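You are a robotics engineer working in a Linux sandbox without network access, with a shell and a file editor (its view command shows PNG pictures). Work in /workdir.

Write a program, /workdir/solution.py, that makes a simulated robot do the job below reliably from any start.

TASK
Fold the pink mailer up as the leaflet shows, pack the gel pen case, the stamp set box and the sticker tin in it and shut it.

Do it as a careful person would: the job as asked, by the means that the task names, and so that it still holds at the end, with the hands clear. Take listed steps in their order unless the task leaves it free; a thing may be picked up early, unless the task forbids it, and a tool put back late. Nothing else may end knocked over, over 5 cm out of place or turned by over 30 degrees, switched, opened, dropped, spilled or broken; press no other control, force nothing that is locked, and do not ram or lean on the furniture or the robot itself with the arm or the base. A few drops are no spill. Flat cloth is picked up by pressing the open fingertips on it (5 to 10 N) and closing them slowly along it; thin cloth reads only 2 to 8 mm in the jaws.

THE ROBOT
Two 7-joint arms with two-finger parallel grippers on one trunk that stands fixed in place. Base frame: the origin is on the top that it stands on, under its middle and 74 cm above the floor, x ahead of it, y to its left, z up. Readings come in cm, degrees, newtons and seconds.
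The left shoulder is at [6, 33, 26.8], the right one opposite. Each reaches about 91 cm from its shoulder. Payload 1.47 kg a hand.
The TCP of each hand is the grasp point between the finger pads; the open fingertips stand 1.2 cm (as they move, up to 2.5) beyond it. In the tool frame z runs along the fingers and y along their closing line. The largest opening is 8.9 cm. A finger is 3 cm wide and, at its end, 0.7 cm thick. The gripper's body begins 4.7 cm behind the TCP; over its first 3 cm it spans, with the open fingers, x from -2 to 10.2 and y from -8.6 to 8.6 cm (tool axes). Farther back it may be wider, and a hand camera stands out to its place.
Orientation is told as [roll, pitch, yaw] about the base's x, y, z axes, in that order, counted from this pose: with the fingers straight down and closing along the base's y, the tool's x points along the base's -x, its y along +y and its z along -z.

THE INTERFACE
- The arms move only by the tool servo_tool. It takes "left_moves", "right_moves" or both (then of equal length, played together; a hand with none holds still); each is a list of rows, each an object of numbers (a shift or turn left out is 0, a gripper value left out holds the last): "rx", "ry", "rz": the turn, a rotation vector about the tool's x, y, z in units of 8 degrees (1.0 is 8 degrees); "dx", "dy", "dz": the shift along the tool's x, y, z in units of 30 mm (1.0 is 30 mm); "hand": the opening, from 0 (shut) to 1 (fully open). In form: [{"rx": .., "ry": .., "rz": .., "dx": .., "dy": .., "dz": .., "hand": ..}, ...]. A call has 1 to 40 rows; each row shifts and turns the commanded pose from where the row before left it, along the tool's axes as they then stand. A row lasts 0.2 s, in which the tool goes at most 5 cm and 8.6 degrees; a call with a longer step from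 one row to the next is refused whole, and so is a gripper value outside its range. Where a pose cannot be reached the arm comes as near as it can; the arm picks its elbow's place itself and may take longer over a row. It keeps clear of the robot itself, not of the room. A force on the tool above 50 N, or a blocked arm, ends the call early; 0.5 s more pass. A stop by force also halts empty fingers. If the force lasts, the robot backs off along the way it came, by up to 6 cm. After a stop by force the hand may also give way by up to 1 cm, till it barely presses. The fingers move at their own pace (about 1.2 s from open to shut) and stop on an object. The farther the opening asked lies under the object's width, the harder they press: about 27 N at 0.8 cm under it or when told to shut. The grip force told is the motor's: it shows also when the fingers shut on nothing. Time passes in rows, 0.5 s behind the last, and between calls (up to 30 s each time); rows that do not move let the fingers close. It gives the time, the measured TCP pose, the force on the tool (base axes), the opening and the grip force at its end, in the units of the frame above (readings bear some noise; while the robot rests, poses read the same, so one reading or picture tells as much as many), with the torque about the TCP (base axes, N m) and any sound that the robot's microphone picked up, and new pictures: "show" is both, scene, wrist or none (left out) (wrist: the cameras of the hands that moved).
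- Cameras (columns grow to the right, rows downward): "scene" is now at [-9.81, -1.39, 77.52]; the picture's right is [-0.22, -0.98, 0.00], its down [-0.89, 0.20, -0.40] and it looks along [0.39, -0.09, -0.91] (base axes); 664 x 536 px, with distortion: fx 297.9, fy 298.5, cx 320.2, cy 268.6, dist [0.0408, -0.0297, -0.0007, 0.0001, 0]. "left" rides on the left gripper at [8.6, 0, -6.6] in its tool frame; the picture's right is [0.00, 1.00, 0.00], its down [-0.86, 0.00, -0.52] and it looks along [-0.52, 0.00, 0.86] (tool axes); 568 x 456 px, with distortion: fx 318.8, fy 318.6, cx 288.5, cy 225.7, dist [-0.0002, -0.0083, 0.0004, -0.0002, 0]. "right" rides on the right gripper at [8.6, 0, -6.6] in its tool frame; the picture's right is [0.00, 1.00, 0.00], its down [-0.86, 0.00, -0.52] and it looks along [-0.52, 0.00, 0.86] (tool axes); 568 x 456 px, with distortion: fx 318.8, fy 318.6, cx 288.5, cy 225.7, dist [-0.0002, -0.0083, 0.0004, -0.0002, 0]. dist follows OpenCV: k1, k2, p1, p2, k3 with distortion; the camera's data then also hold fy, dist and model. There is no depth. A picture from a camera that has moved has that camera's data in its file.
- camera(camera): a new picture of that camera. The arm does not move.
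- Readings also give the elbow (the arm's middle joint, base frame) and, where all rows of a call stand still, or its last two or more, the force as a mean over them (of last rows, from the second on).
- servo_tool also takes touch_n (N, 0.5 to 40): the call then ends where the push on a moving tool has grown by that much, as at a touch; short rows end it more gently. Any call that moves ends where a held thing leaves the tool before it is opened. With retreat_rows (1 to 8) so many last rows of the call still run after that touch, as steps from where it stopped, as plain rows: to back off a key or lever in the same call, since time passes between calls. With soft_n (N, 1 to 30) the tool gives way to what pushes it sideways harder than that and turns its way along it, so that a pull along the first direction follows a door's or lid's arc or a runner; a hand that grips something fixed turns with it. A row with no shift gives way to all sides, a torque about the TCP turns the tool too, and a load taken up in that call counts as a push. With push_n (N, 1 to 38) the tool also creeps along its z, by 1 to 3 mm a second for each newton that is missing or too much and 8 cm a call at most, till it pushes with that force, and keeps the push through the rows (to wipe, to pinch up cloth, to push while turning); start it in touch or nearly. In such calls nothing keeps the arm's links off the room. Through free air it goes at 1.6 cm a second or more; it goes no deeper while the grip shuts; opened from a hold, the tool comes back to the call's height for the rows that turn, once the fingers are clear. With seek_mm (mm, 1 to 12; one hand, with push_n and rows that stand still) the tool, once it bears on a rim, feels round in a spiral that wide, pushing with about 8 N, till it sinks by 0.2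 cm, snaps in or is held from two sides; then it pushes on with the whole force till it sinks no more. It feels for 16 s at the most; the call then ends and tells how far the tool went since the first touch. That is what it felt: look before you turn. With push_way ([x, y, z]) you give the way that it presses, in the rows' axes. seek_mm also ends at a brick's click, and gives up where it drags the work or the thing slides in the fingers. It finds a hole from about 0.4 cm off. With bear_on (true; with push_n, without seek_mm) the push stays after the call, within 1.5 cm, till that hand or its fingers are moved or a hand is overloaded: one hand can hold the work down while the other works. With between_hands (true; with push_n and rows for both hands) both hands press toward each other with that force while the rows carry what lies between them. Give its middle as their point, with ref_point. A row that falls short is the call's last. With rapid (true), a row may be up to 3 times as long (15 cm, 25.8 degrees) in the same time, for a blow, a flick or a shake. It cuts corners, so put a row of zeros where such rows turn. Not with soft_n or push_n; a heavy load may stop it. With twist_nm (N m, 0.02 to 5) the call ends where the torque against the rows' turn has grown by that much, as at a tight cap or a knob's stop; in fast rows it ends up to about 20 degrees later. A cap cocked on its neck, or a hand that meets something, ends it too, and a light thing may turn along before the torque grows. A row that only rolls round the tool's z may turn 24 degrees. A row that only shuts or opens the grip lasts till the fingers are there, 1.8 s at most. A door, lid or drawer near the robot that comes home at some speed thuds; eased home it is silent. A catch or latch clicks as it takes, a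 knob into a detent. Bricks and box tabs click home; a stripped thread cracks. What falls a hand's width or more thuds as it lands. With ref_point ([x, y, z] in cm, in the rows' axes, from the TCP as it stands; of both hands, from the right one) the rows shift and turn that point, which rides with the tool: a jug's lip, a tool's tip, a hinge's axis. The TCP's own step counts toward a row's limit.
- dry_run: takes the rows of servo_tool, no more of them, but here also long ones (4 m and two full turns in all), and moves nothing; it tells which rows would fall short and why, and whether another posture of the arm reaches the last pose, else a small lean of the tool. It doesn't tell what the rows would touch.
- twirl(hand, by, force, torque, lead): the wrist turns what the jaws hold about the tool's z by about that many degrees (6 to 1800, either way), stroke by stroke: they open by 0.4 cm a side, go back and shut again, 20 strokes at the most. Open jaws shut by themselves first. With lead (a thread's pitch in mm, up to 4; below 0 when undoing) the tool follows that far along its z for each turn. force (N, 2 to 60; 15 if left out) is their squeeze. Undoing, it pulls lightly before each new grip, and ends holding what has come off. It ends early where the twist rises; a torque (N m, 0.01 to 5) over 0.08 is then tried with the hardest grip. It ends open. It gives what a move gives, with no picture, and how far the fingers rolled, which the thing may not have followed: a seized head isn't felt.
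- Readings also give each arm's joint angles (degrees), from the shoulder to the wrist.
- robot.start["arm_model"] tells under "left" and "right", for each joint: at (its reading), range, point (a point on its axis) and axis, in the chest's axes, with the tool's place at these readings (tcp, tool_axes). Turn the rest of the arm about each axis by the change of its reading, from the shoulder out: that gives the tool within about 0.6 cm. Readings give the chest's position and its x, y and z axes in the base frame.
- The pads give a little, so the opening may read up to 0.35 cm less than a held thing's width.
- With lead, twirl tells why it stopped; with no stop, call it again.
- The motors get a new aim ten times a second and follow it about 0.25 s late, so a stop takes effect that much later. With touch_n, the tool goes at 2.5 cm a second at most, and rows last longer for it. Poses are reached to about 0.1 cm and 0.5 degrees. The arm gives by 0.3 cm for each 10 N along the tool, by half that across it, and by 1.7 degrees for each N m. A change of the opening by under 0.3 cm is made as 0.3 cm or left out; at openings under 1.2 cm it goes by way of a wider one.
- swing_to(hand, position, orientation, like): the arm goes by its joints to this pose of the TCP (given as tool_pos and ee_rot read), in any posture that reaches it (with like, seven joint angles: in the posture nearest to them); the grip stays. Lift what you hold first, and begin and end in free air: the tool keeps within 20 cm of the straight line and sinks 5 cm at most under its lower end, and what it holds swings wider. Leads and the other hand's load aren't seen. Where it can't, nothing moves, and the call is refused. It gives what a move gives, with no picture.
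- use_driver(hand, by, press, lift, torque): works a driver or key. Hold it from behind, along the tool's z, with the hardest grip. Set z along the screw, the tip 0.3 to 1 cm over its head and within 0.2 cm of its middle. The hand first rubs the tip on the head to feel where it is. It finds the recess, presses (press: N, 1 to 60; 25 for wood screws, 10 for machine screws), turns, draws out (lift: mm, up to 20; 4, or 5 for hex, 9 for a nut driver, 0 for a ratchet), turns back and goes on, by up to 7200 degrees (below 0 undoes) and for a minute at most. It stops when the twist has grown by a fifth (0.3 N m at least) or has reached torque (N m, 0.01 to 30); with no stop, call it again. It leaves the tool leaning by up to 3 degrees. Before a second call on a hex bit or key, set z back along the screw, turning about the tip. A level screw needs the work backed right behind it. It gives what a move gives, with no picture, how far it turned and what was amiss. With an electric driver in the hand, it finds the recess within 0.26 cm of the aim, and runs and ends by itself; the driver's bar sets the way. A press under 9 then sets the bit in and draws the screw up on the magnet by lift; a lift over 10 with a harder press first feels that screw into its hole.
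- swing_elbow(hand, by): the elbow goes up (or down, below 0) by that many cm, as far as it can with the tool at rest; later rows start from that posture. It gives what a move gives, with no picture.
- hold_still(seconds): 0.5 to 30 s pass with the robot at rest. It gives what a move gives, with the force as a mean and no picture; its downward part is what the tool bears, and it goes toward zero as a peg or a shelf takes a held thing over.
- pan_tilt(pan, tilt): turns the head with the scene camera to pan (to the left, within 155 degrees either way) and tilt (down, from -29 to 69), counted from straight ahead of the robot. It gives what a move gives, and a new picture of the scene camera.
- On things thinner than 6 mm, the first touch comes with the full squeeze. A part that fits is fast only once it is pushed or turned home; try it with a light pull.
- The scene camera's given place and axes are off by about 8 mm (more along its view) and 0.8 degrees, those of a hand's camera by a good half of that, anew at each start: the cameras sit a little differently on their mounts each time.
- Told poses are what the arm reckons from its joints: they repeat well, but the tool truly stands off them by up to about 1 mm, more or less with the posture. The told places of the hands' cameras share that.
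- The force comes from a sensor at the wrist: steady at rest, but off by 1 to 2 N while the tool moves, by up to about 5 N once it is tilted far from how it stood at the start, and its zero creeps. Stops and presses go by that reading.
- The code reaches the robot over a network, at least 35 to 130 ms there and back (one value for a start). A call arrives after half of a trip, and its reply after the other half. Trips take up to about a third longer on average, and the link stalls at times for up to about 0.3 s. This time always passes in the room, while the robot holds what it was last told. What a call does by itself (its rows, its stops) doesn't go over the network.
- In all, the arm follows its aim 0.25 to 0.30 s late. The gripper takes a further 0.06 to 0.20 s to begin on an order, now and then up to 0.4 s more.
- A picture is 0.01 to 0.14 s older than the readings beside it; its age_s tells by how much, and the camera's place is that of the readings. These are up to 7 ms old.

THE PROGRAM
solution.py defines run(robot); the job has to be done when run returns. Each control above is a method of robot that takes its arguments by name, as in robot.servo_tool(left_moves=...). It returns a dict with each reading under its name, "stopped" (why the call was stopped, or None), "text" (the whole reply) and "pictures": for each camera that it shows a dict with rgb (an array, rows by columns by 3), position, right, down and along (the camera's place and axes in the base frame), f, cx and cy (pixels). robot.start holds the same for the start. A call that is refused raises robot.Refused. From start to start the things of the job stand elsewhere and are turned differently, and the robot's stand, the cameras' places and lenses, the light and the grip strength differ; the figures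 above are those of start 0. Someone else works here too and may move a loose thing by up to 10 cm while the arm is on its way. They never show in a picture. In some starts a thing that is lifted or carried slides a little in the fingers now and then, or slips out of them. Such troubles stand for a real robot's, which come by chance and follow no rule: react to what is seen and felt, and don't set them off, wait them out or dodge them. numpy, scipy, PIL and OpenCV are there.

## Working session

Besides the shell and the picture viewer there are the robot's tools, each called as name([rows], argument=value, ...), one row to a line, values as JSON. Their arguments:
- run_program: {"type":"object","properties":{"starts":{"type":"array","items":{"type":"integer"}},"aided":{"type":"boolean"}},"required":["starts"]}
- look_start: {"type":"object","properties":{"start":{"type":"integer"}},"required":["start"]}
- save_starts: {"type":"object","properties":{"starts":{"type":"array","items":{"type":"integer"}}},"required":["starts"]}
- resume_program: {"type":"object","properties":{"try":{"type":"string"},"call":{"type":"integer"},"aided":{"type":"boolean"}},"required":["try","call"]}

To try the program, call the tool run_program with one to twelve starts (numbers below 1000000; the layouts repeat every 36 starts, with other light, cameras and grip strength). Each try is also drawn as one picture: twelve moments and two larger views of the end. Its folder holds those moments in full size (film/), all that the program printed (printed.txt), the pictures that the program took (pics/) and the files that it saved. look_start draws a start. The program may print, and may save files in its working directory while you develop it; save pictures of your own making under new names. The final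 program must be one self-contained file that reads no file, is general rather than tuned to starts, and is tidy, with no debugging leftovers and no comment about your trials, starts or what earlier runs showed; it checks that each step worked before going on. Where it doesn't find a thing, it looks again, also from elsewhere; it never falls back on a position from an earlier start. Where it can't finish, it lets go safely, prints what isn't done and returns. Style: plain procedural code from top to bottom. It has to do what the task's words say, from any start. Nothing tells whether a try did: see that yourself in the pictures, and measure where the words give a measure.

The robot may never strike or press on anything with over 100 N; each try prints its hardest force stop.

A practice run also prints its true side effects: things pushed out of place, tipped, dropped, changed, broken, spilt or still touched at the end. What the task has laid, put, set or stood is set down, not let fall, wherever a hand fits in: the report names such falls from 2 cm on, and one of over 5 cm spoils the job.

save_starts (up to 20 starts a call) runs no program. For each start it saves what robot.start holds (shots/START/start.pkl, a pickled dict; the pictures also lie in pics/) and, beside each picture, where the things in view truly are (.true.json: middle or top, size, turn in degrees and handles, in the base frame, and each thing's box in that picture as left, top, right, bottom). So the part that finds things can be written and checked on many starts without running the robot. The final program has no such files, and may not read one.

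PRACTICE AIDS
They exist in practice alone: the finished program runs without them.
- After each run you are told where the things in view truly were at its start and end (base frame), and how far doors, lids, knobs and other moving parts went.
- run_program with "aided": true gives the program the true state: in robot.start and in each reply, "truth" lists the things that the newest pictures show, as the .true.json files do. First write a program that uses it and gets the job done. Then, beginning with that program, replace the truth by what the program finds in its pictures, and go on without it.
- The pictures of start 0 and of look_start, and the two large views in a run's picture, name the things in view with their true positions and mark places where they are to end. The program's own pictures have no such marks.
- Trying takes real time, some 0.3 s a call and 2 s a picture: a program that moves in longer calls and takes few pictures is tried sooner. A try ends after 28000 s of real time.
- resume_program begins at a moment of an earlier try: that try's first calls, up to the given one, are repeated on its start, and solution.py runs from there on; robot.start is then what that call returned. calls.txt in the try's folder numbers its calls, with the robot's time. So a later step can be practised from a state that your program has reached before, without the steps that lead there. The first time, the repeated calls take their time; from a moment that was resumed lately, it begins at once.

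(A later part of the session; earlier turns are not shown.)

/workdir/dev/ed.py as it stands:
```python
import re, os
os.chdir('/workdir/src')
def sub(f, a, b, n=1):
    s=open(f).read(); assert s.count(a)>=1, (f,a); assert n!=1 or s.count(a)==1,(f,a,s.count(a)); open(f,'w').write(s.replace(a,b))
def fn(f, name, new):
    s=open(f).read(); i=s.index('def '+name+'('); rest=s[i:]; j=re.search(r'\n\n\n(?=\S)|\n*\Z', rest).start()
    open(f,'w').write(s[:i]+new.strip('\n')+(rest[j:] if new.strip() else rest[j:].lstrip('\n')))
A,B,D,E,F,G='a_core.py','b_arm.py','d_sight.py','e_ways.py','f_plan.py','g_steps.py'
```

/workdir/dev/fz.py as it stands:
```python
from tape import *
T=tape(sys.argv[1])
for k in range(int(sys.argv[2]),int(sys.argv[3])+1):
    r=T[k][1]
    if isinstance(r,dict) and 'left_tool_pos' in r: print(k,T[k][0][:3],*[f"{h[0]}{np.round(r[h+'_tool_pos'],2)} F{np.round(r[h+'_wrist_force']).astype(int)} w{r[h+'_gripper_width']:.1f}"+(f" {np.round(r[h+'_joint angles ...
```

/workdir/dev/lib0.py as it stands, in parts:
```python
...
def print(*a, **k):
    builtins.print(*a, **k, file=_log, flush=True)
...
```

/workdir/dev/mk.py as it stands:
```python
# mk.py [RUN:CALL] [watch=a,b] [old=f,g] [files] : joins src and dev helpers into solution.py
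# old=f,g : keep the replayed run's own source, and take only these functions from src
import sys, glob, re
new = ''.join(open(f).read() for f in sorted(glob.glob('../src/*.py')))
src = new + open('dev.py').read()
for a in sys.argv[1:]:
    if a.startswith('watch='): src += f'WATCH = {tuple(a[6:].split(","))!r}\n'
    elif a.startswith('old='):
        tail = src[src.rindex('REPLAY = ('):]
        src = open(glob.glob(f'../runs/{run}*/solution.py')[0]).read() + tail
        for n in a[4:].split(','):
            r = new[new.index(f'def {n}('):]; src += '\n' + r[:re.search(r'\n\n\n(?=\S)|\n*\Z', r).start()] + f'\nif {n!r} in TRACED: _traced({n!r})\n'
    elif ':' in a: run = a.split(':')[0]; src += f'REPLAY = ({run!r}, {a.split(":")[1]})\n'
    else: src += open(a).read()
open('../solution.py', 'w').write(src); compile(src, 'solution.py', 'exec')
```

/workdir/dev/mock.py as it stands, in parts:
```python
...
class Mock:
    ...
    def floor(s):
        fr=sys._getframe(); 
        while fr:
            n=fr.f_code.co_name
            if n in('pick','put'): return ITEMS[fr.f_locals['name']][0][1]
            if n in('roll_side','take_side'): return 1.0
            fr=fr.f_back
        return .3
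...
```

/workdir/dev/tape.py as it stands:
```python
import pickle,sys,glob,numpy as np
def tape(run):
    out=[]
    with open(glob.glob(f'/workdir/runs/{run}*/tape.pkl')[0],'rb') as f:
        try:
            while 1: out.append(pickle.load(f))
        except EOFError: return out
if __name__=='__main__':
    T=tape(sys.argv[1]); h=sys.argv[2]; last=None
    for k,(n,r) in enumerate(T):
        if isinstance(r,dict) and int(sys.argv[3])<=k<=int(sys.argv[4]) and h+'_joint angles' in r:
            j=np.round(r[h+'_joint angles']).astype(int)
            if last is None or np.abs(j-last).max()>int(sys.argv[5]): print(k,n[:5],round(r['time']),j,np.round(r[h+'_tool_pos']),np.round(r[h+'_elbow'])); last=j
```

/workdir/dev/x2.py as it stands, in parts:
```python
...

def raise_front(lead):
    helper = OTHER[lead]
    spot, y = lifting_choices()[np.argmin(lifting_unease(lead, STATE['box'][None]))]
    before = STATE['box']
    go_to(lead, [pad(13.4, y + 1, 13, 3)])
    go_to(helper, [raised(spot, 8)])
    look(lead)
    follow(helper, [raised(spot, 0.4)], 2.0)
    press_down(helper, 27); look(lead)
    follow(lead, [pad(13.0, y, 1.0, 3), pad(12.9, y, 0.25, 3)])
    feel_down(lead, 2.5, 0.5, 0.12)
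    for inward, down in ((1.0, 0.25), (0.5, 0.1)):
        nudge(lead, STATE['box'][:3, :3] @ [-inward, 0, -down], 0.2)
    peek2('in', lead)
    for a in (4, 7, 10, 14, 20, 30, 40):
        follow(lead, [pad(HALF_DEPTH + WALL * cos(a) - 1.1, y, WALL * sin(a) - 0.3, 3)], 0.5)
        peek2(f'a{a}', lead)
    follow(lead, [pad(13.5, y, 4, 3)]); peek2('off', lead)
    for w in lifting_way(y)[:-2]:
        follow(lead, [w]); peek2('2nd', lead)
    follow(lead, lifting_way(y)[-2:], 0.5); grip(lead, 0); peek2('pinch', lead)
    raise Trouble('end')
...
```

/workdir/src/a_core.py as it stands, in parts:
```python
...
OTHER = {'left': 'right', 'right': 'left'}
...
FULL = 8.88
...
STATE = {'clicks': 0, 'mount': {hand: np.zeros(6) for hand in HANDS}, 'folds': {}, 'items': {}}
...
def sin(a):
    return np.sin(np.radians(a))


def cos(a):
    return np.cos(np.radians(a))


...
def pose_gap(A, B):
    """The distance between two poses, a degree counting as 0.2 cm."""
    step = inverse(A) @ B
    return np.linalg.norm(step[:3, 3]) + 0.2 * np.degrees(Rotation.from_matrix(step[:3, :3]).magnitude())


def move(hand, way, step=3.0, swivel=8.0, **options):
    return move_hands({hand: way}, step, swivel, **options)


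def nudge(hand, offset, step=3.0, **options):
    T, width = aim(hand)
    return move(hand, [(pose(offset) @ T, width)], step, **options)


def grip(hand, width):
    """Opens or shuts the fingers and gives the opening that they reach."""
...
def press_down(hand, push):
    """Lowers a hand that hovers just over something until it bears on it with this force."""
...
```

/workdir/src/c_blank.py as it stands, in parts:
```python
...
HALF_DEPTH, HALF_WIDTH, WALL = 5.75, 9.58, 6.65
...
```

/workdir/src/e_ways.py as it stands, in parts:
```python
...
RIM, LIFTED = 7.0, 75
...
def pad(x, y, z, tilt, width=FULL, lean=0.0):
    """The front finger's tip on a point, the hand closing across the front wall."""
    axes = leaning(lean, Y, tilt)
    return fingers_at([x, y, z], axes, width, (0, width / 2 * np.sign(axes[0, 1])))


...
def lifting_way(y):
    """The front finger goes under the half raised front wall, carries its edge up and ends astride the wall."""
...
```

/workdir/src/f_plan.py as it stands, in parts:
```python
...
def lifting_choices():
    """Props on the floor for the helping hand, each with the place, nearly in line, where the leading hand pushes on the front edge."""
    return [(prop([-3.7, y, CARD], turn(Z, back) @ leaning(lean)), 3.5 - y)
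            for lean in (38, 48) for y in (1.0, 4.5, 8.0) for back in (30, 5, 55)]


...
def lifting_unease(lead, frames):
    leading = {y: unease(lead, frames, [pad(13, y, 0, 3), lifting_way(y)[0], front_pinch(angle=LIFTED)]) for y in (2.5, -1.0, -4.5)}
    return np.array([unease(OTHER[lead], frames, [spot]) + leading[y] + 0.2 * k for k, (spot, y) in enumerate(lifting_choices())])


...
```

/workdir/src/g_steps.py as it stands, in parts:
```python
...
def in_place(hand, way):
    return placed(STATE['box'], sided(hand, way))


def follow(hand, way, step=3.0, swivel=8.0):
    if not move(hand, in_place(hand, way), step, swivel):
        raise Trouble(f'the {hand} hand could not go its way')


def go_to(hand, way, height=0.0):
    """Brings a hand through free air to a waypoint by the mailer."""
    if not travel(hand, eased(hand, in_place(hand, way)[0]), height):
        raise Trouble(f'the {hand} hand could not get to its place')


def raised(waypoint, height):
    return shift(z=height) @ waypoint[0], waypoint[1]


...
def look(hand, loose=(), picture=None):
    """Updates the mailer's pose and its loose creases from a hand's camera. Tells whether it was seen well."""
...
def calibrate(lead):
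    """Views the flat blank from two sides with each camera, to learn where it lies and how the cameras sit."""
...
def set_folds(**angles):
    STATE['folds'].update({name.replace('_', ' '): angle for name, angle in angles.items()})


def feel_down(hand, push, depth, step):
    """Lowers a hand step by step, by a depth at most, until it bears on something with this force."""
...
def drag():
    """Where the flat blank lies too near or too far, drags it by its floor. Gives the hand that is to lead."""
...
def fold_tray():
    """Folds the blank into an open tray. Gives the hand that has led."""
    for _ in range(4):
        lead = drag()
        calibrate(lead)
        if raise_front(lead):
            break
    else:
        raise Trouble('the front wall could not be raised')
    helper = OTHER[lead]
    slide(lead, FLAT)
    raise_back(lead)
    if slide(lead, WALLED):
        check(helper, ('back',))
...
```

```bash
cd /workdir; cat runs/066*/log.txt
```

```text
--- live 19 40.1 40.1
[40s c19] look l ok 0.95 moved(0.5 0.4 0) | true (-0.6 0.1 z0.2 y-1 t0)
[40s c19] calibrated 4 0.95 {'left': array([-0.1,  0.2, -0. , -0.6, -0. ,  0.3]), 'right': array([ 0.1, -0.3, -0.7, -0.3,  0.1, -0.2])}
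[40s c19] 0 0.0
[40s c20] 4 3.84 every row is in reach
[40s c20] 1 0.2
[40s c21] 4 0.64 every row is in reach
[40s c21] 2 29.2
[40s c22] 5 0.28 left hand would fall short: row 5 (row 5: the arm would meet the robot's body; short by 6.7 cm and 0.0 degrees; another posture of the arm reaches the last pose)
[40s c22] 3 0.8
[40s c23] 4 0.23 every row is in reach
[40s c23] 4 0.8
[40s c24] 4 0.25 every row is in reach
[40s c24] 5 46.3
[40s c25] 5 0.23 every row is in reach
[40s c25] 6 8.1
[40s c26] 4 0.24 every row is in reach
[40s c26] 7 1.4
[40s c27] 4 0.1 every row is in reach
[40s c27] 8 32.5
[40s c28] 22 0.13 every row is in reach
[40s c28] 10 2.0
[40s c29] 4 0.28 every row is in reach
[40s c29] 13 2.6
[40s c30] 4 0.11 every row is in reach
[40s c30] 15 102.4
[40s c31] 4 0.2 every row is in reach
[40s c31] 16 3.2
[40s c32] 4 0.18 every row is in reach
[40s c32] ['stopped', 'text', 'every row is in reach', 'truth', 'pictures']
[40s c32] [[6.0, 33.0, 26.8], [6.0, 33.0, 26.8], [-8.3, 19.6, 48.6], [-7.0, 15.0, 46.6], [11.3, 2.0, 19.5], [11.3, 2.0, 19.5], [16.7, -7.6, 14.2]]
[40s c32] TROUBLE end
```

```bash
cd /workdir/dev; python3 - <<'EOF'
exec(open('/workdir/dev/ed.py').read())
sub(F,"for lean in (38, 48) for y in (1.0, 4.5, 8.0) for back in (30, 5, 55)]","for lean in (35, 48) for y in (4.5, 8.0, 1.0) for back in (30, 5, 55)]")
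fn(G,'raise_front','''
def raise_front(lead, attempt):
    """One hand pins the floor. The other raises the front wall by friction on its edge, gets a finger under it and pinches it."""
    helper = OTHER[lead]
    spot, y = lifting_choices()[np.argsort(lifting_unease(lead, STATE['box'][None])[:, 0])[attempt]]
    before = STATE['box']
    go_to(lead, [pad(13.4, y + 4, 13, 3)])
    go_to(helper, [raised(spot, 8)])
    if not look(lead) or pose_gap(before, STATE['box']) > 2:
        return False
    if not (move(helper, in_place(helper, [raised(spot, 0.4)]), 2.0) and press_down(helper, 30) and look(lead)):
        nudge(helper, 8 * Z)
        return False
    follow(lead, [pad(13.0, y, 1.0, 3), pad(12.9, y, 0.25, 3)])
    feel_down(lead, 2.5, 0.5, 0.12)
    for inward, down in ((1.0, 0.25), (0.5, 0.1)):
        nudge(lead, STATE['box'][:3, :3] @ [-inward, 0, -down], 0.2)
    follow(lead, [pad(HALF_DEPTH + WALL * cos(a) - 1.1, y, WALL * sin(a) - 0.3, 3) for a in (4, 10, 20, 30, 40)], 0.5)
    follow(lead, [pad(13.5, y, 4, 3)] + lifting_way(y)[:-2])
    follow(lead, lifting_way(y)[-2:], 0.5)
    held = 0.15 < grip(lead, 0) < 0.6
    follow(helper, [raised(spot, 3), raised(spot, 10)])
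    if held:
        set_folds(front=LIFTED)
    else:
        grip(lead, 4)
        nudge(lead, 9 * Z)
    return held
''')
sub(G,"""    for _ in range(4):
        lead = drag()
        calibrate(lead)
        if raise_front(lead):""","""    for attempt in range(6):
        lead = drag()
        calibrate(lead)
        if raise_front(lead, attempt):""")
s=open('/workdir/dev/x2.py').read()
s=s.replace("def raise_front(lead):","def raise_front(lead, attempt):").replace("y + 1, 13","y + 4, 13").replace("helper, 27","helper, 30")
open('/workdir/dev/x2.py','w').write(s)
EOF
cd /workdir/dev; python3 mk.py x2.py
```

```text
(no output)
```

run_program(starts=[2], aided=true)

```text
start 2: the program ran to its end; ended at 60 s after 36 calls; force stops 1, the hardest at 50 N; side effects: order box is still touched; picture: runs/067_start2/film.png
truly, at the start (base frame, cm): pink mailer middle [29.5, -10.8, 0.2], turned 125.0 degrees; gel pen case middle [21.9, 25.5, 1.4], turned 91.0 degrees; pink mailer inside top [29.2, -11.0, 0.3], turned 125.0 degrees; stamp set box middle [30.4, 25.7, 1.5], turned 91.0 degrees; sticker tin middle [38.9, 25.8, 1.4], turned 91.0 degrees; pink mailer left front ear middle [43.7, -15.3, 0.2], turned to -0.0 degrees (shut 90.0, open 0.0); pink mailer front wall middle [37.0, -5.6, 0.2], turned to 0.0 degrees (shut 90.0, open 0.0); pink mailer left outer wall middle [37.0, -21.4, 0.2], turned to -0.0 degrees (shut 90.0, open 0.0); pink mailer left wall top middle [39.1, -24.4, 0.2], turned to 0.0 degrees (shut 90.0, open 0.0); pink mailer left inner wall middle [41.2, -27.4, 0.2], turned to 0.0 degrees (shut 90.0, open 0.0); order board middle [30.4, 25.7, 0.3], turned 91.0 degrees; pink mailer right front ear middle [30.1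, 4.0, 0.2], turned to -0.0 degrees (shut 90.0, open 0.0); burnisher middle [41.5, 54.0, 1.2], turned 94.0 degrees; pink mailer left back ear middle [29.0, -25.6, 0.2], turned to 0.0 degrees (shut 90.0, open 0.0); pink mailer back wall middle [22.1, -16.1, 0.2], turned to -0.0 degrees (shut 90.0, open 0.0); pink mailer right outer wall middle [22.1, -0.2, 0.2], turned to -0.0 degrees (shut 90.0, open 0.0)
truly, at the end (base frame, cm): pink mailer middle [29.4, -11.2, 0.2], turned 125.0 degrees; gel pen case middle [21.9, 25.5, 1.4], turned 91.0 degrees; pink mailer inside top [29.1, -11.4, 0.3], turned 125.0 degrees; stamp set box middle [30.4, 25.7, 1.5], turned 91.0 degrees; sticker tin middle [38.9, 25.8, 1.4], turned 91.0 degrees; pink mailer front wall middle [36.9, -6.0, 0.2], turned to 0.0 degrees (shut 90.0, open 0.0); pink mailer back wall middle [21.9, -16.4, 0.2], turned to 0.0 degrees (shut 90.0, open 0.0); pink mailer right back ear middle [15.3, -6.6, 0.2], turned to 0.1 degrees (shut 90.0, open 0.0); pink mailer right outer wall middle [22.0, -0.6, 0.2], turned to 0.3 degrees (shut 90.0, open 0.0); pink mailer right front ear middle [30.1, 3.6, 0.2], turned to 0.0 degrees (shut 90.0, open 0.0); pink mailer right wall top middle [19.9, 2.5, 0.2], turned to -0.0 degrees (shut 90.0, open 0.0); pink mailer left front ear middle [43.5, -15.8, 0.2], turned to 0.0 degrees (shut 90.0, open 0.0); pink mailer lid middle [14.6, -21.5, 0.2], turned to -0.0 degrees (shut 90.0, open 0.0); pink mailer right lid wing middle [8.4, -12.5, 0.2], turned to 0.0 degrees (shut 90.0, open 0.0); pink mailer right inner wall middle [17.9, 5.5, 0.2], turned to -0.0 degrees (shut 90.0, open 0.0); pink mailer left outer wall middle [36.8, -21.8, 0.2], turned to 0.2 degrees (shut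 90.0, open 0.0)
truly, parts that move: pink mailer left front ear turns from 90 (shut) to 0 (open) degrees: -0 at the start, -0 to -0 on the way, 0 at the end; pink mailer front wall turns from 90 (shut) to 0 (open) degrees: 0 at the start, 0 to 0 on the way, 0 at the end; pink mailer left outer wall turns from 90 (shut) to 0 (open) degrees: -0 at the start, -0 to 0.2 on the way, 0.2 at the end; pink mailer left wall top turns from 90 (shut) to 0 (open) degrees: 0 at the start, 0 to 0 on the way, 0 at the end; pink mailer left inner wall turns from 90 (shut) to 0 (open) degrees: 0 at the start, 0 to 0 on the way, 0 at the end; pink mailer right front ear turns from 90 (shut) to 0 (open) degrees: -0 at the start, -0 to -0 on the way, 0 at the end; pink mailer left back ear turns from 90 (shut) to 0 (open) degrees: 0 at the start, 0 to 0 on the way, 0 at the end; pink mailer back wall turns from 90 (shut) to 0 (open) degrees: -0 at the start, -0 to -0 on the way, 0 at the end
Not done: folding the mailer, packing it, shutting it; the right hand could not go its way.
```

```bash
cd /workdir; cat runs/067*/log.txt | grep -v "^.*  *\(2nd\|a[0-9]*\) L" 
```

```text
[18s c9] == drag
[18s c9] lead right 0 [array([ 30., -11.,  35.])] None
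[29s c13] look r ok 0.96 moved(-0.4 0.2 -0) | true (0.0 0.4 z0.2 y0 t0)
[32s c15] look r ok 0.95 moved(-0.3 0.7 0) | true (0.3 -0.3 z0.2 y0 t0)
[36s c17] look l ok 0.96 moved(0.3 -0.6 1) | true (-0.0 0.3 z0.2 y-1 t0)
[39s c19] look l ok 0.95 moved(0.4 0.0 0) | true (-0.4 0.2 z0.2 y-1 t0)
[39s c19] calibrated 4 0.95 {'left': array([-0.1,  0.2, -0. , -0.6, -0. ,  0.3]), 'right': array([ 0.2, -0.3, -0.7, -0.3, -0. , -0.2])}
[46s c22] look r ok 0.95 moved(-0.0 -0.0 0) | true (-0.0 0.0 z0.2 y-0 t0)
[51s c28] look r ok 0.95 moved(0.0 -0.2 0) | true (0.1 0.0 z0.2 y-0 t0)
[59s c35]  in L(-3.5 4.0 0.37 w0.0 F -1 7 28) R(8.0 1.0 0.21 w8.9 F 13 -0 3) (-0.0 -0.1 z0.2 y-0 t0) back=0.0 front=0.0
[59s c35]       tip [12.42  0.97  0.08] tilt 1.7 edge 12.4 0.0 F [12.5 -0.3  2.6]
[60s c36] stopped: stopped in row 2 (left hand): the force on the tool passed its limit at 50 N (the readings are from after the stop); the commanded pose is now the measured one
[60s c36] TROUBLE the right hand could not go its way
```

```bash
cd /workdir/dev; python3 fz.py 067 23 36 left; python3 - <<'EOF'
from tape import *
T=tape('067')
print(T[36][1]['text'][:1200])
EOF
ls ../runs/067_start2/film
```

```text
23 ser l[23.14 -8.87  3.  ] F[1 0 0] w0.0 [-18 -69 110 140  91  26  90] r[38.7  -8.01 14.37] F[0 0 0] w8.8
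24 ser l[23.15 -8.95  2.48] F[1 0 4] w0.0 [-19 -69 112 140  93  25  90] r[38.7  -8.   14.37] F[0 0 0] w8.8
25 ser l[23.18 -8.99  2.36] F[-3  2 14] w0.0 [-19 -69 112 139  93  25  89] r[38.7  -8.01 14.38] F[0 0 0] w8.8
26 ser l[23.21 -9.03  2.33] F[-4  5 24] w0.0 [-19 -70 112 139  94  25  89] r[38.7  -8.01 14.38] F[0 0 0] w8.8
27 ser l[23.21 -9.03  2.33] F[-5  6 28] w0.0 [-19 -70 112 139  94  24  89] r[38.7  -8.   14.38] F[0 0 0] w8.8
29 ser l[23.22 -9.03  2.33] F[-5  5 28] w0.0 [-19 -70 112 139  94  24  89] r[36.   -5.2   1.69] F[0 0 0] w8.8
30 ser l[23.22 -9.04  2.33] F[-5  5 28] w0.0 [-19 -70 112 139  94  24  89] r[35.99 -5.24  1.59] F[0 0 0] w8.8
31 ser l[23.22 -9.04  2.33] F[-5  5 28] w0.0 [-19 -70 112 139  94  24  89] r[36.1  -5.18  1.52] F[-1  0  2] w8.9
32 ser l[23.23 -9.04  2.33] F[-5  5 28] w0.0 [-19 -70 112 139  94  24  89] r[36.15 -5.13  1.46] F[0 0 3] w8.9
33 ser l[23.23 -9.03  2.33] F[-4  5 28] w0.0 [-19 -70 112 139  94  24  89] r[35.65 -5.48  1.42] F[3 2 5] w8.9
34 ser l[23.23 -9.04  2.33] F[-4  5 28] w0.0 [-19 -70 112 139  94  24  89] r[35.61 -5.51  1.4 ] F[10  7  3] w8.9
36 ser l[23.1  -9.16  2.49] F[-1  2  4] w0.0 [-19 -70 112 139  94  24  90] r[35.49 -5.69  1.43] F[-1  0  1] w8.8
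time: 59.8
left_tool_pos: [23.1, -9.16, 2.49]
left_ee_rot: [36.2, -0.5, -115.1]
left_wrist_force: [-1.1, 1.8, 4.1]
left_ft_torque: [-0.07, 0.05, -0.07]
left_gripper_width: 0.0
left_gripper_force: 0.1
left_joint angles: [-18.7, -69.7, 112.1, 139.3, 93.5, 24.2, 89.7]
left_elbow: [-19.1, 19.29, 35.09]
right_tool_pos: [35.49, -5.69, 1.43]
right_ee_rot: [2.0, -0.1, 124.7]
right_wrist_force: [-0.6, -0.4, 1.4]
right_ft_torque: [0.02, -0.08, -0.01]
right_gripper_width: 8.85
right_gripper_force: 0.0
right_joint angles: [24.0, 14.1, 17.6, 141.4, -8.6, 27.4, 104.2]
right_elbow: [16.3, -26.68, 54.0]
right joints allow a turn about the tool's z of: [80.0, -320.0]
chest position: [0.01, 0.0, 26.8]
chest axes: [[1.0, 0.0, 0.0], [0.0, 1.0, 0.0], [0.0, 0.0, 1.0]]
head pan, tilt: [0.9, 63.7]
stops so far: 1, the hardest at 50 N
stopped in row 2 (left hand): the force on the tool passed its limit at 50 N (the readings are from after the stop); the commanded pose is now the measured one
00_0s.png
01_6s.png
02_11s.png
03_18s.png
04_25s.png
05_32s.png
06_39s.png
07_46s.png
08_51s.png
09_58s.png
10_59s.png
11_60s.png
```

View /workdir/runs/067_start2/film.png

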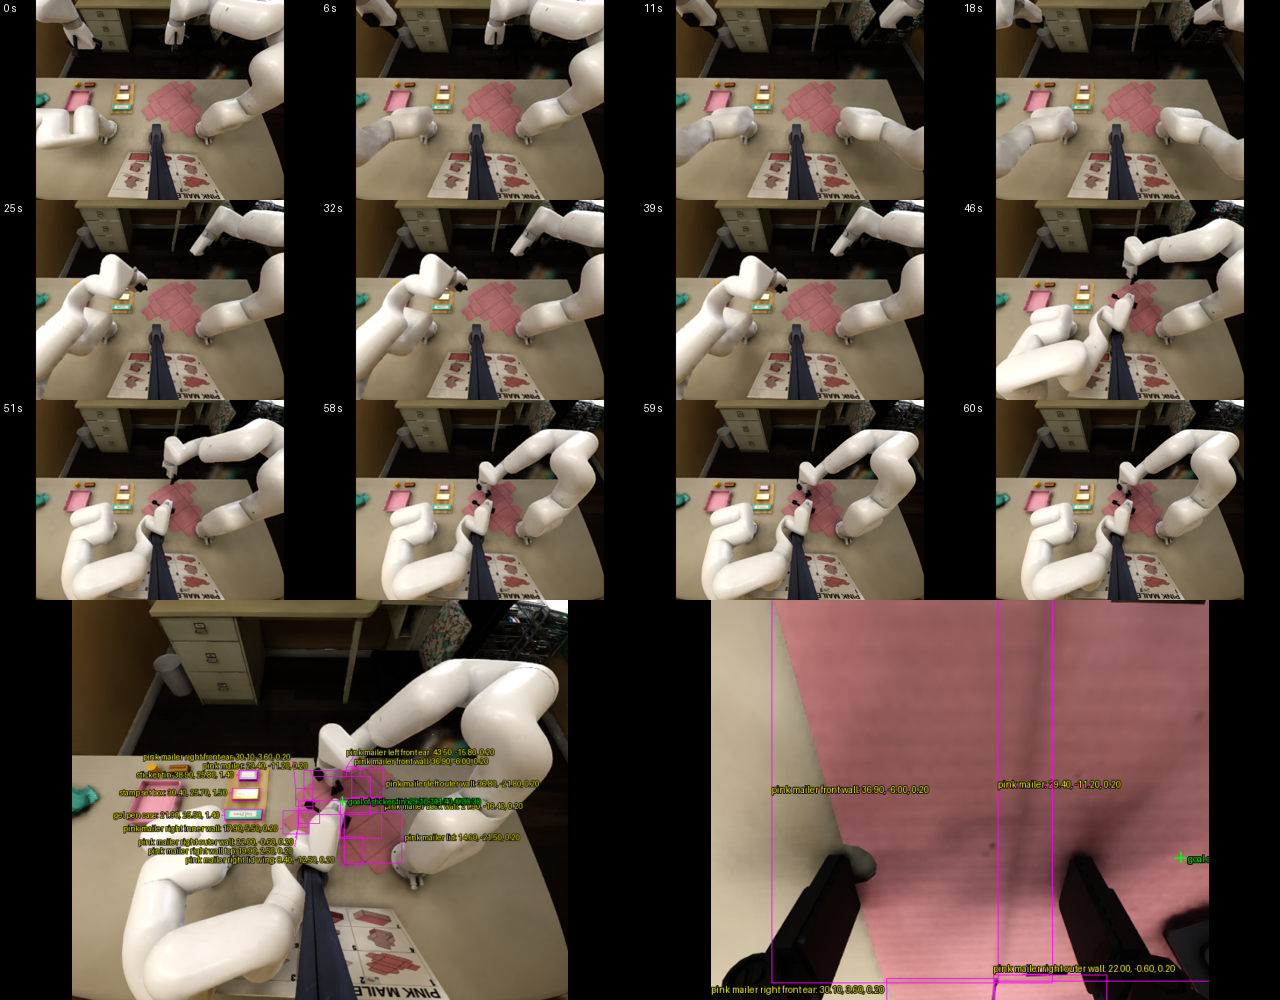

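```bash
cd /workdir/dev; sed -i 's/helper, 30/helper, 26/; s/(0.5, 0.1))/(0.35, 0.1))/; s/cos(a) - 1.1, y/cos(a) - 0.9, y/' x2.py; python3 mk.py 067:22 x2.py
```

```text
(no output)
```

resume_program(try="067_start2", call=22, aided=true)

```text
start 2: the program ran to its end; ended at 88 s after 52 calls; force stops 0; side effects: order box is still touched; order box front is still touched; picture: runs/068_start2/film.png
truly, at the start (base frame, cm): pink mailer middle [29.5, -10.8, 0.2], turned 125.0 degrees; gel pen case middle [21.9, 25.5, 1.4], turned 91.0 degrees; pink mailer inside top [29.2, -11.0, 0.3], turned 125.0 degrees; stamp set box middle [30.4, 25.7, 1.5], turned 91.0 degrees; sticker tin middle [38.9, 25.8, 1.4], turned 91.0 degrees; pink mailer left front ear middle [43.7, -15.3, 0.2], turned to -0.0 degrees (shut 90.0, open 0.0); pink mailer front wall middle [37.0, -5.6, 0.2], turned to 0.0 degrees (shut 90.0, open 0.0); pink mailer left outer wall middle [37.0, -21.4, 0.2], turned to -0.0 degrees (shut 90.0, open 0.0); pink mailer left wall top middle [39.1, -24.4, 0.2], turned to 0.0 degrees (shut 90.0, open 0.0); pink mailer left inner wall middle [41.2, -27.4, 0.2], turned to 0.0 degrees (shut 90.0, open 0.0); order board middle [30.4, 25.7, 0.3], turned 91.0 degrees; pink mailer right front ear middle [30.1, 4.0, 0.2], turned to -0.0 degrees (shut 90.0, open 0.0); burnisher middle [41.5, 54.0, 1.2], turned 94.0 degrees; pink mailer left back ear middle [29.0, -25.6, 0.2], turned to 0.0 degrees (shut 90.0, open 0.0); pink mailer back wall middle [22.1, -16.1, 0.2], turned to -0.0 degrees (shut 90.0, open 0.0); pink mailer right outer wall middle [22.1, -0.2, 0.2], turned to -0.0 degrees (shut 90.0, open 0.0)
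truly, at the end (base frame, cm): pink mailer middle [29.5, -11.2, 0.2], turned 124.0 degrees; gel pen case middle [21.9, 25.5, 1.4], turned 91.0 degrees; pink mailer inside top [29.1, -11.4, 0.3], turned 124.0 degrees; stamp set box middle [30.4, 25.7, 1.5], turned 91.0 degrees; sticker tin middle [38.9, 25.8, 1.4], turned 91.0 degrees; pink mailer front wall middle [35.0, -7.4, 3.3], turned to 73.4 degrees (shut 90.0, open 0.0); pink mailer back wall middle [22.0, -16.3, 0.2], turned to 0.1 degrees (shut 90.0, open 0.0); pink mailer left front ear middle [41.7, -17.1, 3.2], turned to 0.0 degrees (shut 90.0, open 0.0); pink mailer right back ear middle [15.4, -6.5, 0.2], turned to 0.0 degrees (shut 90.0, open 0.0); pink mailer right outer wall middle [22.1, -0.5, 0.2], turned to 0.5 degrees (shut 90.0, open 0.0); pink mailer left outer wall middle [36.8, -21.9, 0.2], turned to 0.3 degrees (shut 90.0, open 0.0); pink mailer right wall top middle [20.1, 2.5, 0.2], turned to -0.1 degrees (shut 90.0, open 0.0); pink mailer right front ear middle [28.3, 2.3, 3.2], turned to 0.0 degrees (shut 90.0, open 0.0); pink mailer lid middle [14.6, -21.4, 0.2], turned to -0.1 degrees (shut 90.0, open 0.0); pink mailer right lid wing middle [8.4, -12.4, 0.2], turned to 0.0 degrees (shut 90.0, open 0.0); pink mailer left wall top middle [38.9, -24.9, 0.2], turned to -0.0 degrees (shut 90.0, open 0.0)
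truly, parts that move: pink mailer left front ear turns from 90 (shut) to 0 (open) degrees: -0 at the start, -0 to -0 on the way, 0 at the end; pink mailer front wall turns from 90 (shut) to 0 (open) degrees: 0 at the start, 0 to 73.4 on the way, 73.4 at the end; pink mailer left outer wall turns from 90 (shut) to 0 (open) degrees: -0 at the start, -0 to 0.3 on the way, 0.3 at the end; pink mailer left wall top turns from 90 (shut) to 0 (open) degrees: 0 at the start, 0 to 0 on the way, -0 at the end; pink mailer left inner wall turns from 90 (shut) to 0 (open) degrees: 0 at the start, 0 to 0 on the way, 0 at the end; pink mailer right front ear turns from 90 (shut) to 0 (open) degrees: -0 at the start, -0 to -0 on the way, 0 at the end; pink mailer left back ear turns from 90 (shut) to 0 (open) degrees: 0 at the start, 0 to 0 on the way, 0 at the end; pink mailer back wall turns from 90 (shut) to 0 (open) degrees: -0 at the start, -0 to 0.2 on the way, 0.1 at the end
Not done: folding the mailer, packing it, shutting it; end.
```

```bash
cd /workdir; cat runs/068*/log.txt | grep -v "^.*  *\(2nd\) L" 
```

```text
--- live 22 45.8 45.9
[46s c22] look r ok 0.95 moved(-0.0 -0.0 0) | true (-0.0 0.0 z0.2 y-0 t0)
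[60s c28] look r ok 0.96 moved(0.0 -0.0 0) | true (-0.0 -0.1 z0.2 y-0 t0)
[68s c35]  in L(-3.5 3.9 0.36 w0.0 F -1 6 24) R(7.9 1.0 0.22 w8.9 F 11 0 3) (-0.0 -0.1 z0.2 y-0 t0) back=0.0 front=-0.0
[68s c35]       tip [12.4   1.02  0.09] tilt 1.7 edge 12.4 -0.0 F [10.8  0.4  3.4]
[69s c37]  a4 L(-3.6 3.9 0.36 w0.0 F -2 5 24) R(7.7 0.9 0.66 w8.9 F 10 -1 -0) (-0.2 -0.2 z0.2 y-0 t0) back=0.0 front=3.4
[69s c37]       tip [12.15  0.84  0.49] tilt 2.2 edge 12.39 0.39 F [ 9.7 -0.7 -0.4]
[69s c39]  a7 L(-3.6 3.9 0.36 w0.0 F -2 5 24) R(7.7 0.9 0.96 w8.9 F 10 -1 -1) (-0.2 -0.2 z0.2 y-0 t0) back=0.0 front=6.0
[69s c39]       tip [12.16  0.85  0.79] tilt 2.2 edge 12.36 0.7 F [10.3 -0.7 -0.6]
[70s c41]  a10 L(-3.6 3.9 0.36 w0.0 F -2 5 24) R(7.6 0.9 1.27 w8.9 F 10 -1 -1) (-0.2 -0.2 z0.2 y-0 t0) back=0.0 front=8.9
[70s c41]       tip [12.09  0.83  1.09] tilt 2.3 edge 12.32 1.03 F [10.4 -1.  -0.7]
[71s c43]  a14 L(-3.7 3.9 0.36 w0.0 F -2 5 24) R(7.5 0.9 1.77 w8.9 F 11 -2 -1) (-0.2 -0.2 z0.2 y-0 t0) back=0.0 front=13.1
[71s c43]       tip [11.97  0.84  1.6 ] tilt 2.2 edge 12.23 1.51 F [10.6 -1.7 -0.9]
[72s c45]  a20 L(-3.7 3.9 0.36 w0.0 F -2 5 24) R(7.3 0.9 2.41 w8.9 F 11 -2 -1) (-0.2 -0.2 z0.2 y-0 t0) back=0.0 front=18.8
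[72s c45]       tip [11.8   0.84  2.24] tilt 2.2 edge 12.05 2.14 F [10.6 -1.7 -0.7]
[74s c47]  a30 L(-3.7 3.9 0.36 w0.0 F -2 5 24) R(6.8 0.9 3.53 w8.9 F 9 -2 1) (-0.2 -0.2 z0.2 y-0 t0) back=0.0 front=29.4
[74s c47]       tip [11.27  0.84  3.36] tilt 2.2 edge 11.54 3.26 F [ 9.3 -2.1  0.6]
[75s c49]  a40 L(-3.7 3.9 0.36 w0.0 F -3 5 24) R(6.1 0.9 4.48 w8.9 F 8 -1 2) (-0.2 -0.2 z0.2 y-0 t0) back=0.0 front=39.2
[75s c49]       tip [10.61  0.85  4.32] tilt 2.1 edge 10.9 4.2 F [ 7.8 -1.3  1.7]
[76s c51]  off L(-3.7 3.9 0.36 w0.0 F -3 5 24) R(9.1 1.1 4.19 w8.8 F 0 0 0) (-0.2 -0.2 z0.2 y-0 t0) back=0.0 front=14.3
[76s c51]       tip [13.5   1.05  3.95] tilt 3.1 edge 12.19 1.64 F [0.1 0.1 0. ]
[77s c53]       tip [13.45 -3.95  1.94] tilt 14.9 edge 12.19 1.64 F [0.1 0.  0.3]
[78s c55]       tip [13.03 -4.    0.23] tilt 14.8 edge 12.19 1.64 F [ 0.1 -0.1  0. ]
[79s c57]       tip [11.68 -3.93  0.23] tilt 14.8 edge 12.19 1.64 F [0.3 0.2 0.3]
[80s c59]       tip [11.57 -3.98  1.12] tilt 14.7 edge 12.05 2.12 F [1.3 0.5 0.2]
[80s c61]       tip [11.22 -3.97  1.91] tilt 14.7 edge 11.73 2.92 F [ 3.3  0.6 -0.5]
[81s c63]       tip [10.82 -3.97  2.67] tilt 14.8 edge 11.32 3.63 F [ 3.1  0.5 -1.2]
[82s c65]       tip [10.24 -4.02  3.47] tilt 14.9 edge 10.75 4.39 F [ 2.9  0.9 -2. ]
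[83s c67]       tip [ 9.75 -3.95  3.77] tilt 14.3 edge 10.33 4.82 F [6.3 0.6 1.2]
[84s c69]       tip [ 8.47 -3.99  3.55] tilt 14.5 edge 9.32 5.61 F [ 4.2 -0.3  0.7]
[85s c71]       tip [ 7.02 -3.98  3.15] tilt 14.1 edge 8.15 6.2 F [ 3.1  1.2 -0.2]
[88s c74]  pinch L(-3.6 3.8 0.39 w0.0 F -2 3 23) R(6.3 -3.9 2.91 w0.3 F -4 1 5) (-0.3 -0.3 z0.2 y-1 t0) back=0.1 front=73.4
[88s c74]       tip [ 6.41 -3.92  2.87] tilt 15.4 edge 7.65 6.37 F [-4.2  0.9  5.2]
[88s c74] TROUBLE end
```

```bash
cd /workdir/dev; python3 - <<'EOF'
exec(open('/workdir/dev/ed.py').read())
fn(G,'raise_front','''
def lift_front(hand, y):
    """Raises the front wall by friction on its edge, gets a finger under it and pinches it. Tells whether it is held."""
    follow(hand, [pad(13.0, y, 1.0, 3), pad(12.9, y, 0.25, 3)])
    feel_down(hand, 2.5, 0.5, 0.12)
    for inward, down in ((1.0, 0.25), (0.35, 0.1)):
        nudge(hand, STATE['box'][:3, :3] @ [-inward, 0, -down], 0.2)
    arc = [pad(HALF_DEPTH + WALL * cos(a) - 0.9, y, (WALL - 0.5) * sin(a) - 0.25, 3) for a in (4, 10, 20, 30, 42)]
    for way, step in ((arc, 0.5), ([pad(13.5, y, 4, 3)] + lifting_way(y)[:-2], 3.0), (lifting_way(y)[-2:], 0.5)):
        if not move(hand, in_place(hand, way), step):
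            return False
    return 0.15 < grip(hand, 0) < 0.6


def raise_front(lead, attempt):
    """One hand pins the floor while the other raises the front wall. Each attempt pins it in another way."""
    helper = OTHER[lead]
    spot, y = lifting_choices()[np.argsort(lifting_unease(lead, STATE['box'][None])[:, 0])[attempt]]
    before = STATE['box']
    go_to(lead, [pad(13.4, y + 4, 13, 3)])
    go_to(helper, [raised(spot, 8)])
    if not look(lead) or pose_gap(before, STATE['box']) > 2:
        return False
    pinned = move(helper, in_place(helper, [raised(spot, 0.4)]), 2.0) and press_down(helper, 26)
    held = pinned and look(lead) and lift_front(lead, y)
    nudge(helper, 10 * Z)
    if held:
        set_folds(front=LIFTED)
    else:
        grip(lead, FULL)
        nudge(lead, 9 * Z)
    return held
''')
EOF
cd /workdir/dev; python3 mk.py; cat mock.py | head -70; time python3 mock.py 2 8 2>&1 | tail -12
```

```text
# a kinematic stand-in for the robot: catches Python errors and shows stretches and gaps
import sys
from q0 import *
import off
G=vars(off)
class Mock:
    class Refused(Exception): pass
    def __init__(s,st):
        s.T={h:measured(h) for h in HANDS}; s.w={h:8.88 for h in HANDS}; s.t=0; s.st=st; s.worst={}
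    def out(s):
        r=dict(s.st,stopped=None,text='heard click click',time=s.t)
        for h in HANDS:
            r[h+'_tool_pos']=s.T[h][:3,3].copy(); r[h+'_ee_rot']=Rotation.from_matrix(s.T[h][:3,:3]@TOOL_DOWN).as_euler('xyz',degrees=True)
            r[h+'_gripper_width']=max(s.w[h],s.floor()); j=np.array(s.st[h+'_joint angles']); j[6]=SIDE[h]*wrist_roll(h,s.T[h]); r[h+'_joint angles']=j
        return r
    def floor(s):
        fr=sys._getframe(); 
        while fr:
            n=fr.f_code.co_name
            if n in('pick','put'): return ITEMS[fr.f_locals['name']][0][1]
            if n in('roll_side','take_side'): return 1.0
            fr=fr.f_back
        return .3
    def stage(s):
        fr=sys._getframe(); n=[]
        while fr: n.append(fr.f_code.co_name); fr=fr.f_back
        return '.'.join([x for x in n[::-1] if x not in('<module>','run','fold_tray','move','move_hands','follow','nudge','servo_tool','stage','see','pack','pack_item','travel','go_to')][:2])
    def see(s):
        W={}
        for h in HANDS:
            b=hand_balls(s.w[h]); W[h]=np.c_[apply(s.T[h],b[:,:3]),b[:,3]]; L=stretch(h,s.T[h])
            for k,v in (('far',LONGEST+1.5-L),('near',L-SHORTEST+.5),('roll',(172-abs(wrist_roll(h,s.T[h])))/5),('col',(column_gap(W[h])-W[h][:,3]).min()-2)):
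                if v<0: key=(s.stage(),h[0],k); s.worst[key]=min(s.worst.get(key,0),v)
        a,b=W.values(); v=(np.linalg.norm(a[:,None,:3]-b[None,:,:3],axis=-1)-a[:,3:]-b[:,3]).min()-1
        if v<0: key=(s.stage(),'-','hands'); s.worst[key]=min(s.worst.get(key,0),v)
    def servo_tool(s,left_moves=None,right_moves=None,**k):
        n=len(left_moves or right_moves); assert n<=40
        for i in range(n):
            for h,m in (('left',left_moves),('right',right_moves)):
                if m:
                    r=m[i]; d=np.array([r.get(c,0) for c in('dx','dy','dz')])*3; a=np.array([r.get(c,0) for c in('rx','ry','rz')])*8
                    assert np.linalg.norm(d)<=5 and np.linalg.norm(a)<=8.6
                    s.T[h]=s.T[h]@pose(d,Rotation.from_rotvec(a,degrees=True).as_matrix()); s.w[h]=r.get('hand',s.w[h]/FULL)*FULL
            s.see()
        s.t+=.2*n+.6; return s.out()
    def hold_still(s,seconds): s.t+=seconds; return s.out()
    def swing_to(s,hand,position,orientation,like):
        s.T[hand]=pose(position,Rotation.from_euler('xyz',orientation,degrees=True).as_matrix()@TOOL_DOWN); s.t+=5; return s.out()
LOG=[]
G.update(note=lambda *a:LOG.append(a),check_item=lambda *a:0,take_picture=lambda h:None,look=lambda *a,**k:True,sticks_out=lambda *a:False,untwist=lambda h:0,spot_item=lambda *a:0.0,press_down=lambda h,f:nudge(h,-.5*Z),print=lambda *a:0)
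def fake_survey():
    for h in HANDS: swing(h,sided(h,[fingers_at([42,36,45],tool_axes(Z*cos(25)-X*sin(25),X))])[0]); STATE['aim'][h]=aim(h)[0],0.0
def fake_calibrate(lead):
    for h in (lead,OTHER[lead]):
        for way in (LOOKOUT,OVERLOOK,LOOKOUT): go_to(h,way)
def fake_begin(robot): STATE['robot']=robot; STATE['aim']={h:(measured(h),8.88) for h in HANDS}
G.update(survey=fake_survey,calibrate=fake_calibrate,begin=fake_begin)
for i in map(int,sys.argv[1:]):
    STATE['box']=setup(i); STATE['folds']={}; LOG.clear(); m=Mock(STATE['reply']); b0=f(STATE['box'])
    run(m)
    print(i,b0,'->',f(STATE['box']),f'{m.t:.0f}s',''.join(a[1][0] for a in LOG if a[0]=='  with'),''.join(str(a[1]) if len(a)>1 else 'H' for a in LOG if 'cross' in a[0]),'; '.join(f'{" ".join(k)} {v:.0f}' for k,v in m.worst.items()),[a for a in LOG if a[0]=='TROUBLE' or a[0]=='lead' and (a[2]>5 or len(a[3])>1)],flush=True)
2 ( 30 -11  35) -> ( 38 -11  -7) 392s rrl 110000000 raise_front.lift_front - hands -3; raise_back.tip_floor l col -1 []
8 ( 29 -22 -17) -> ( 41 -22  -5) 391s rrr 110000000 fake_calibrate r col -1; raise_front.lift_front - hands -3 []
real	0m16.815s
user	0m16.190s
sys	0m0.567s
```

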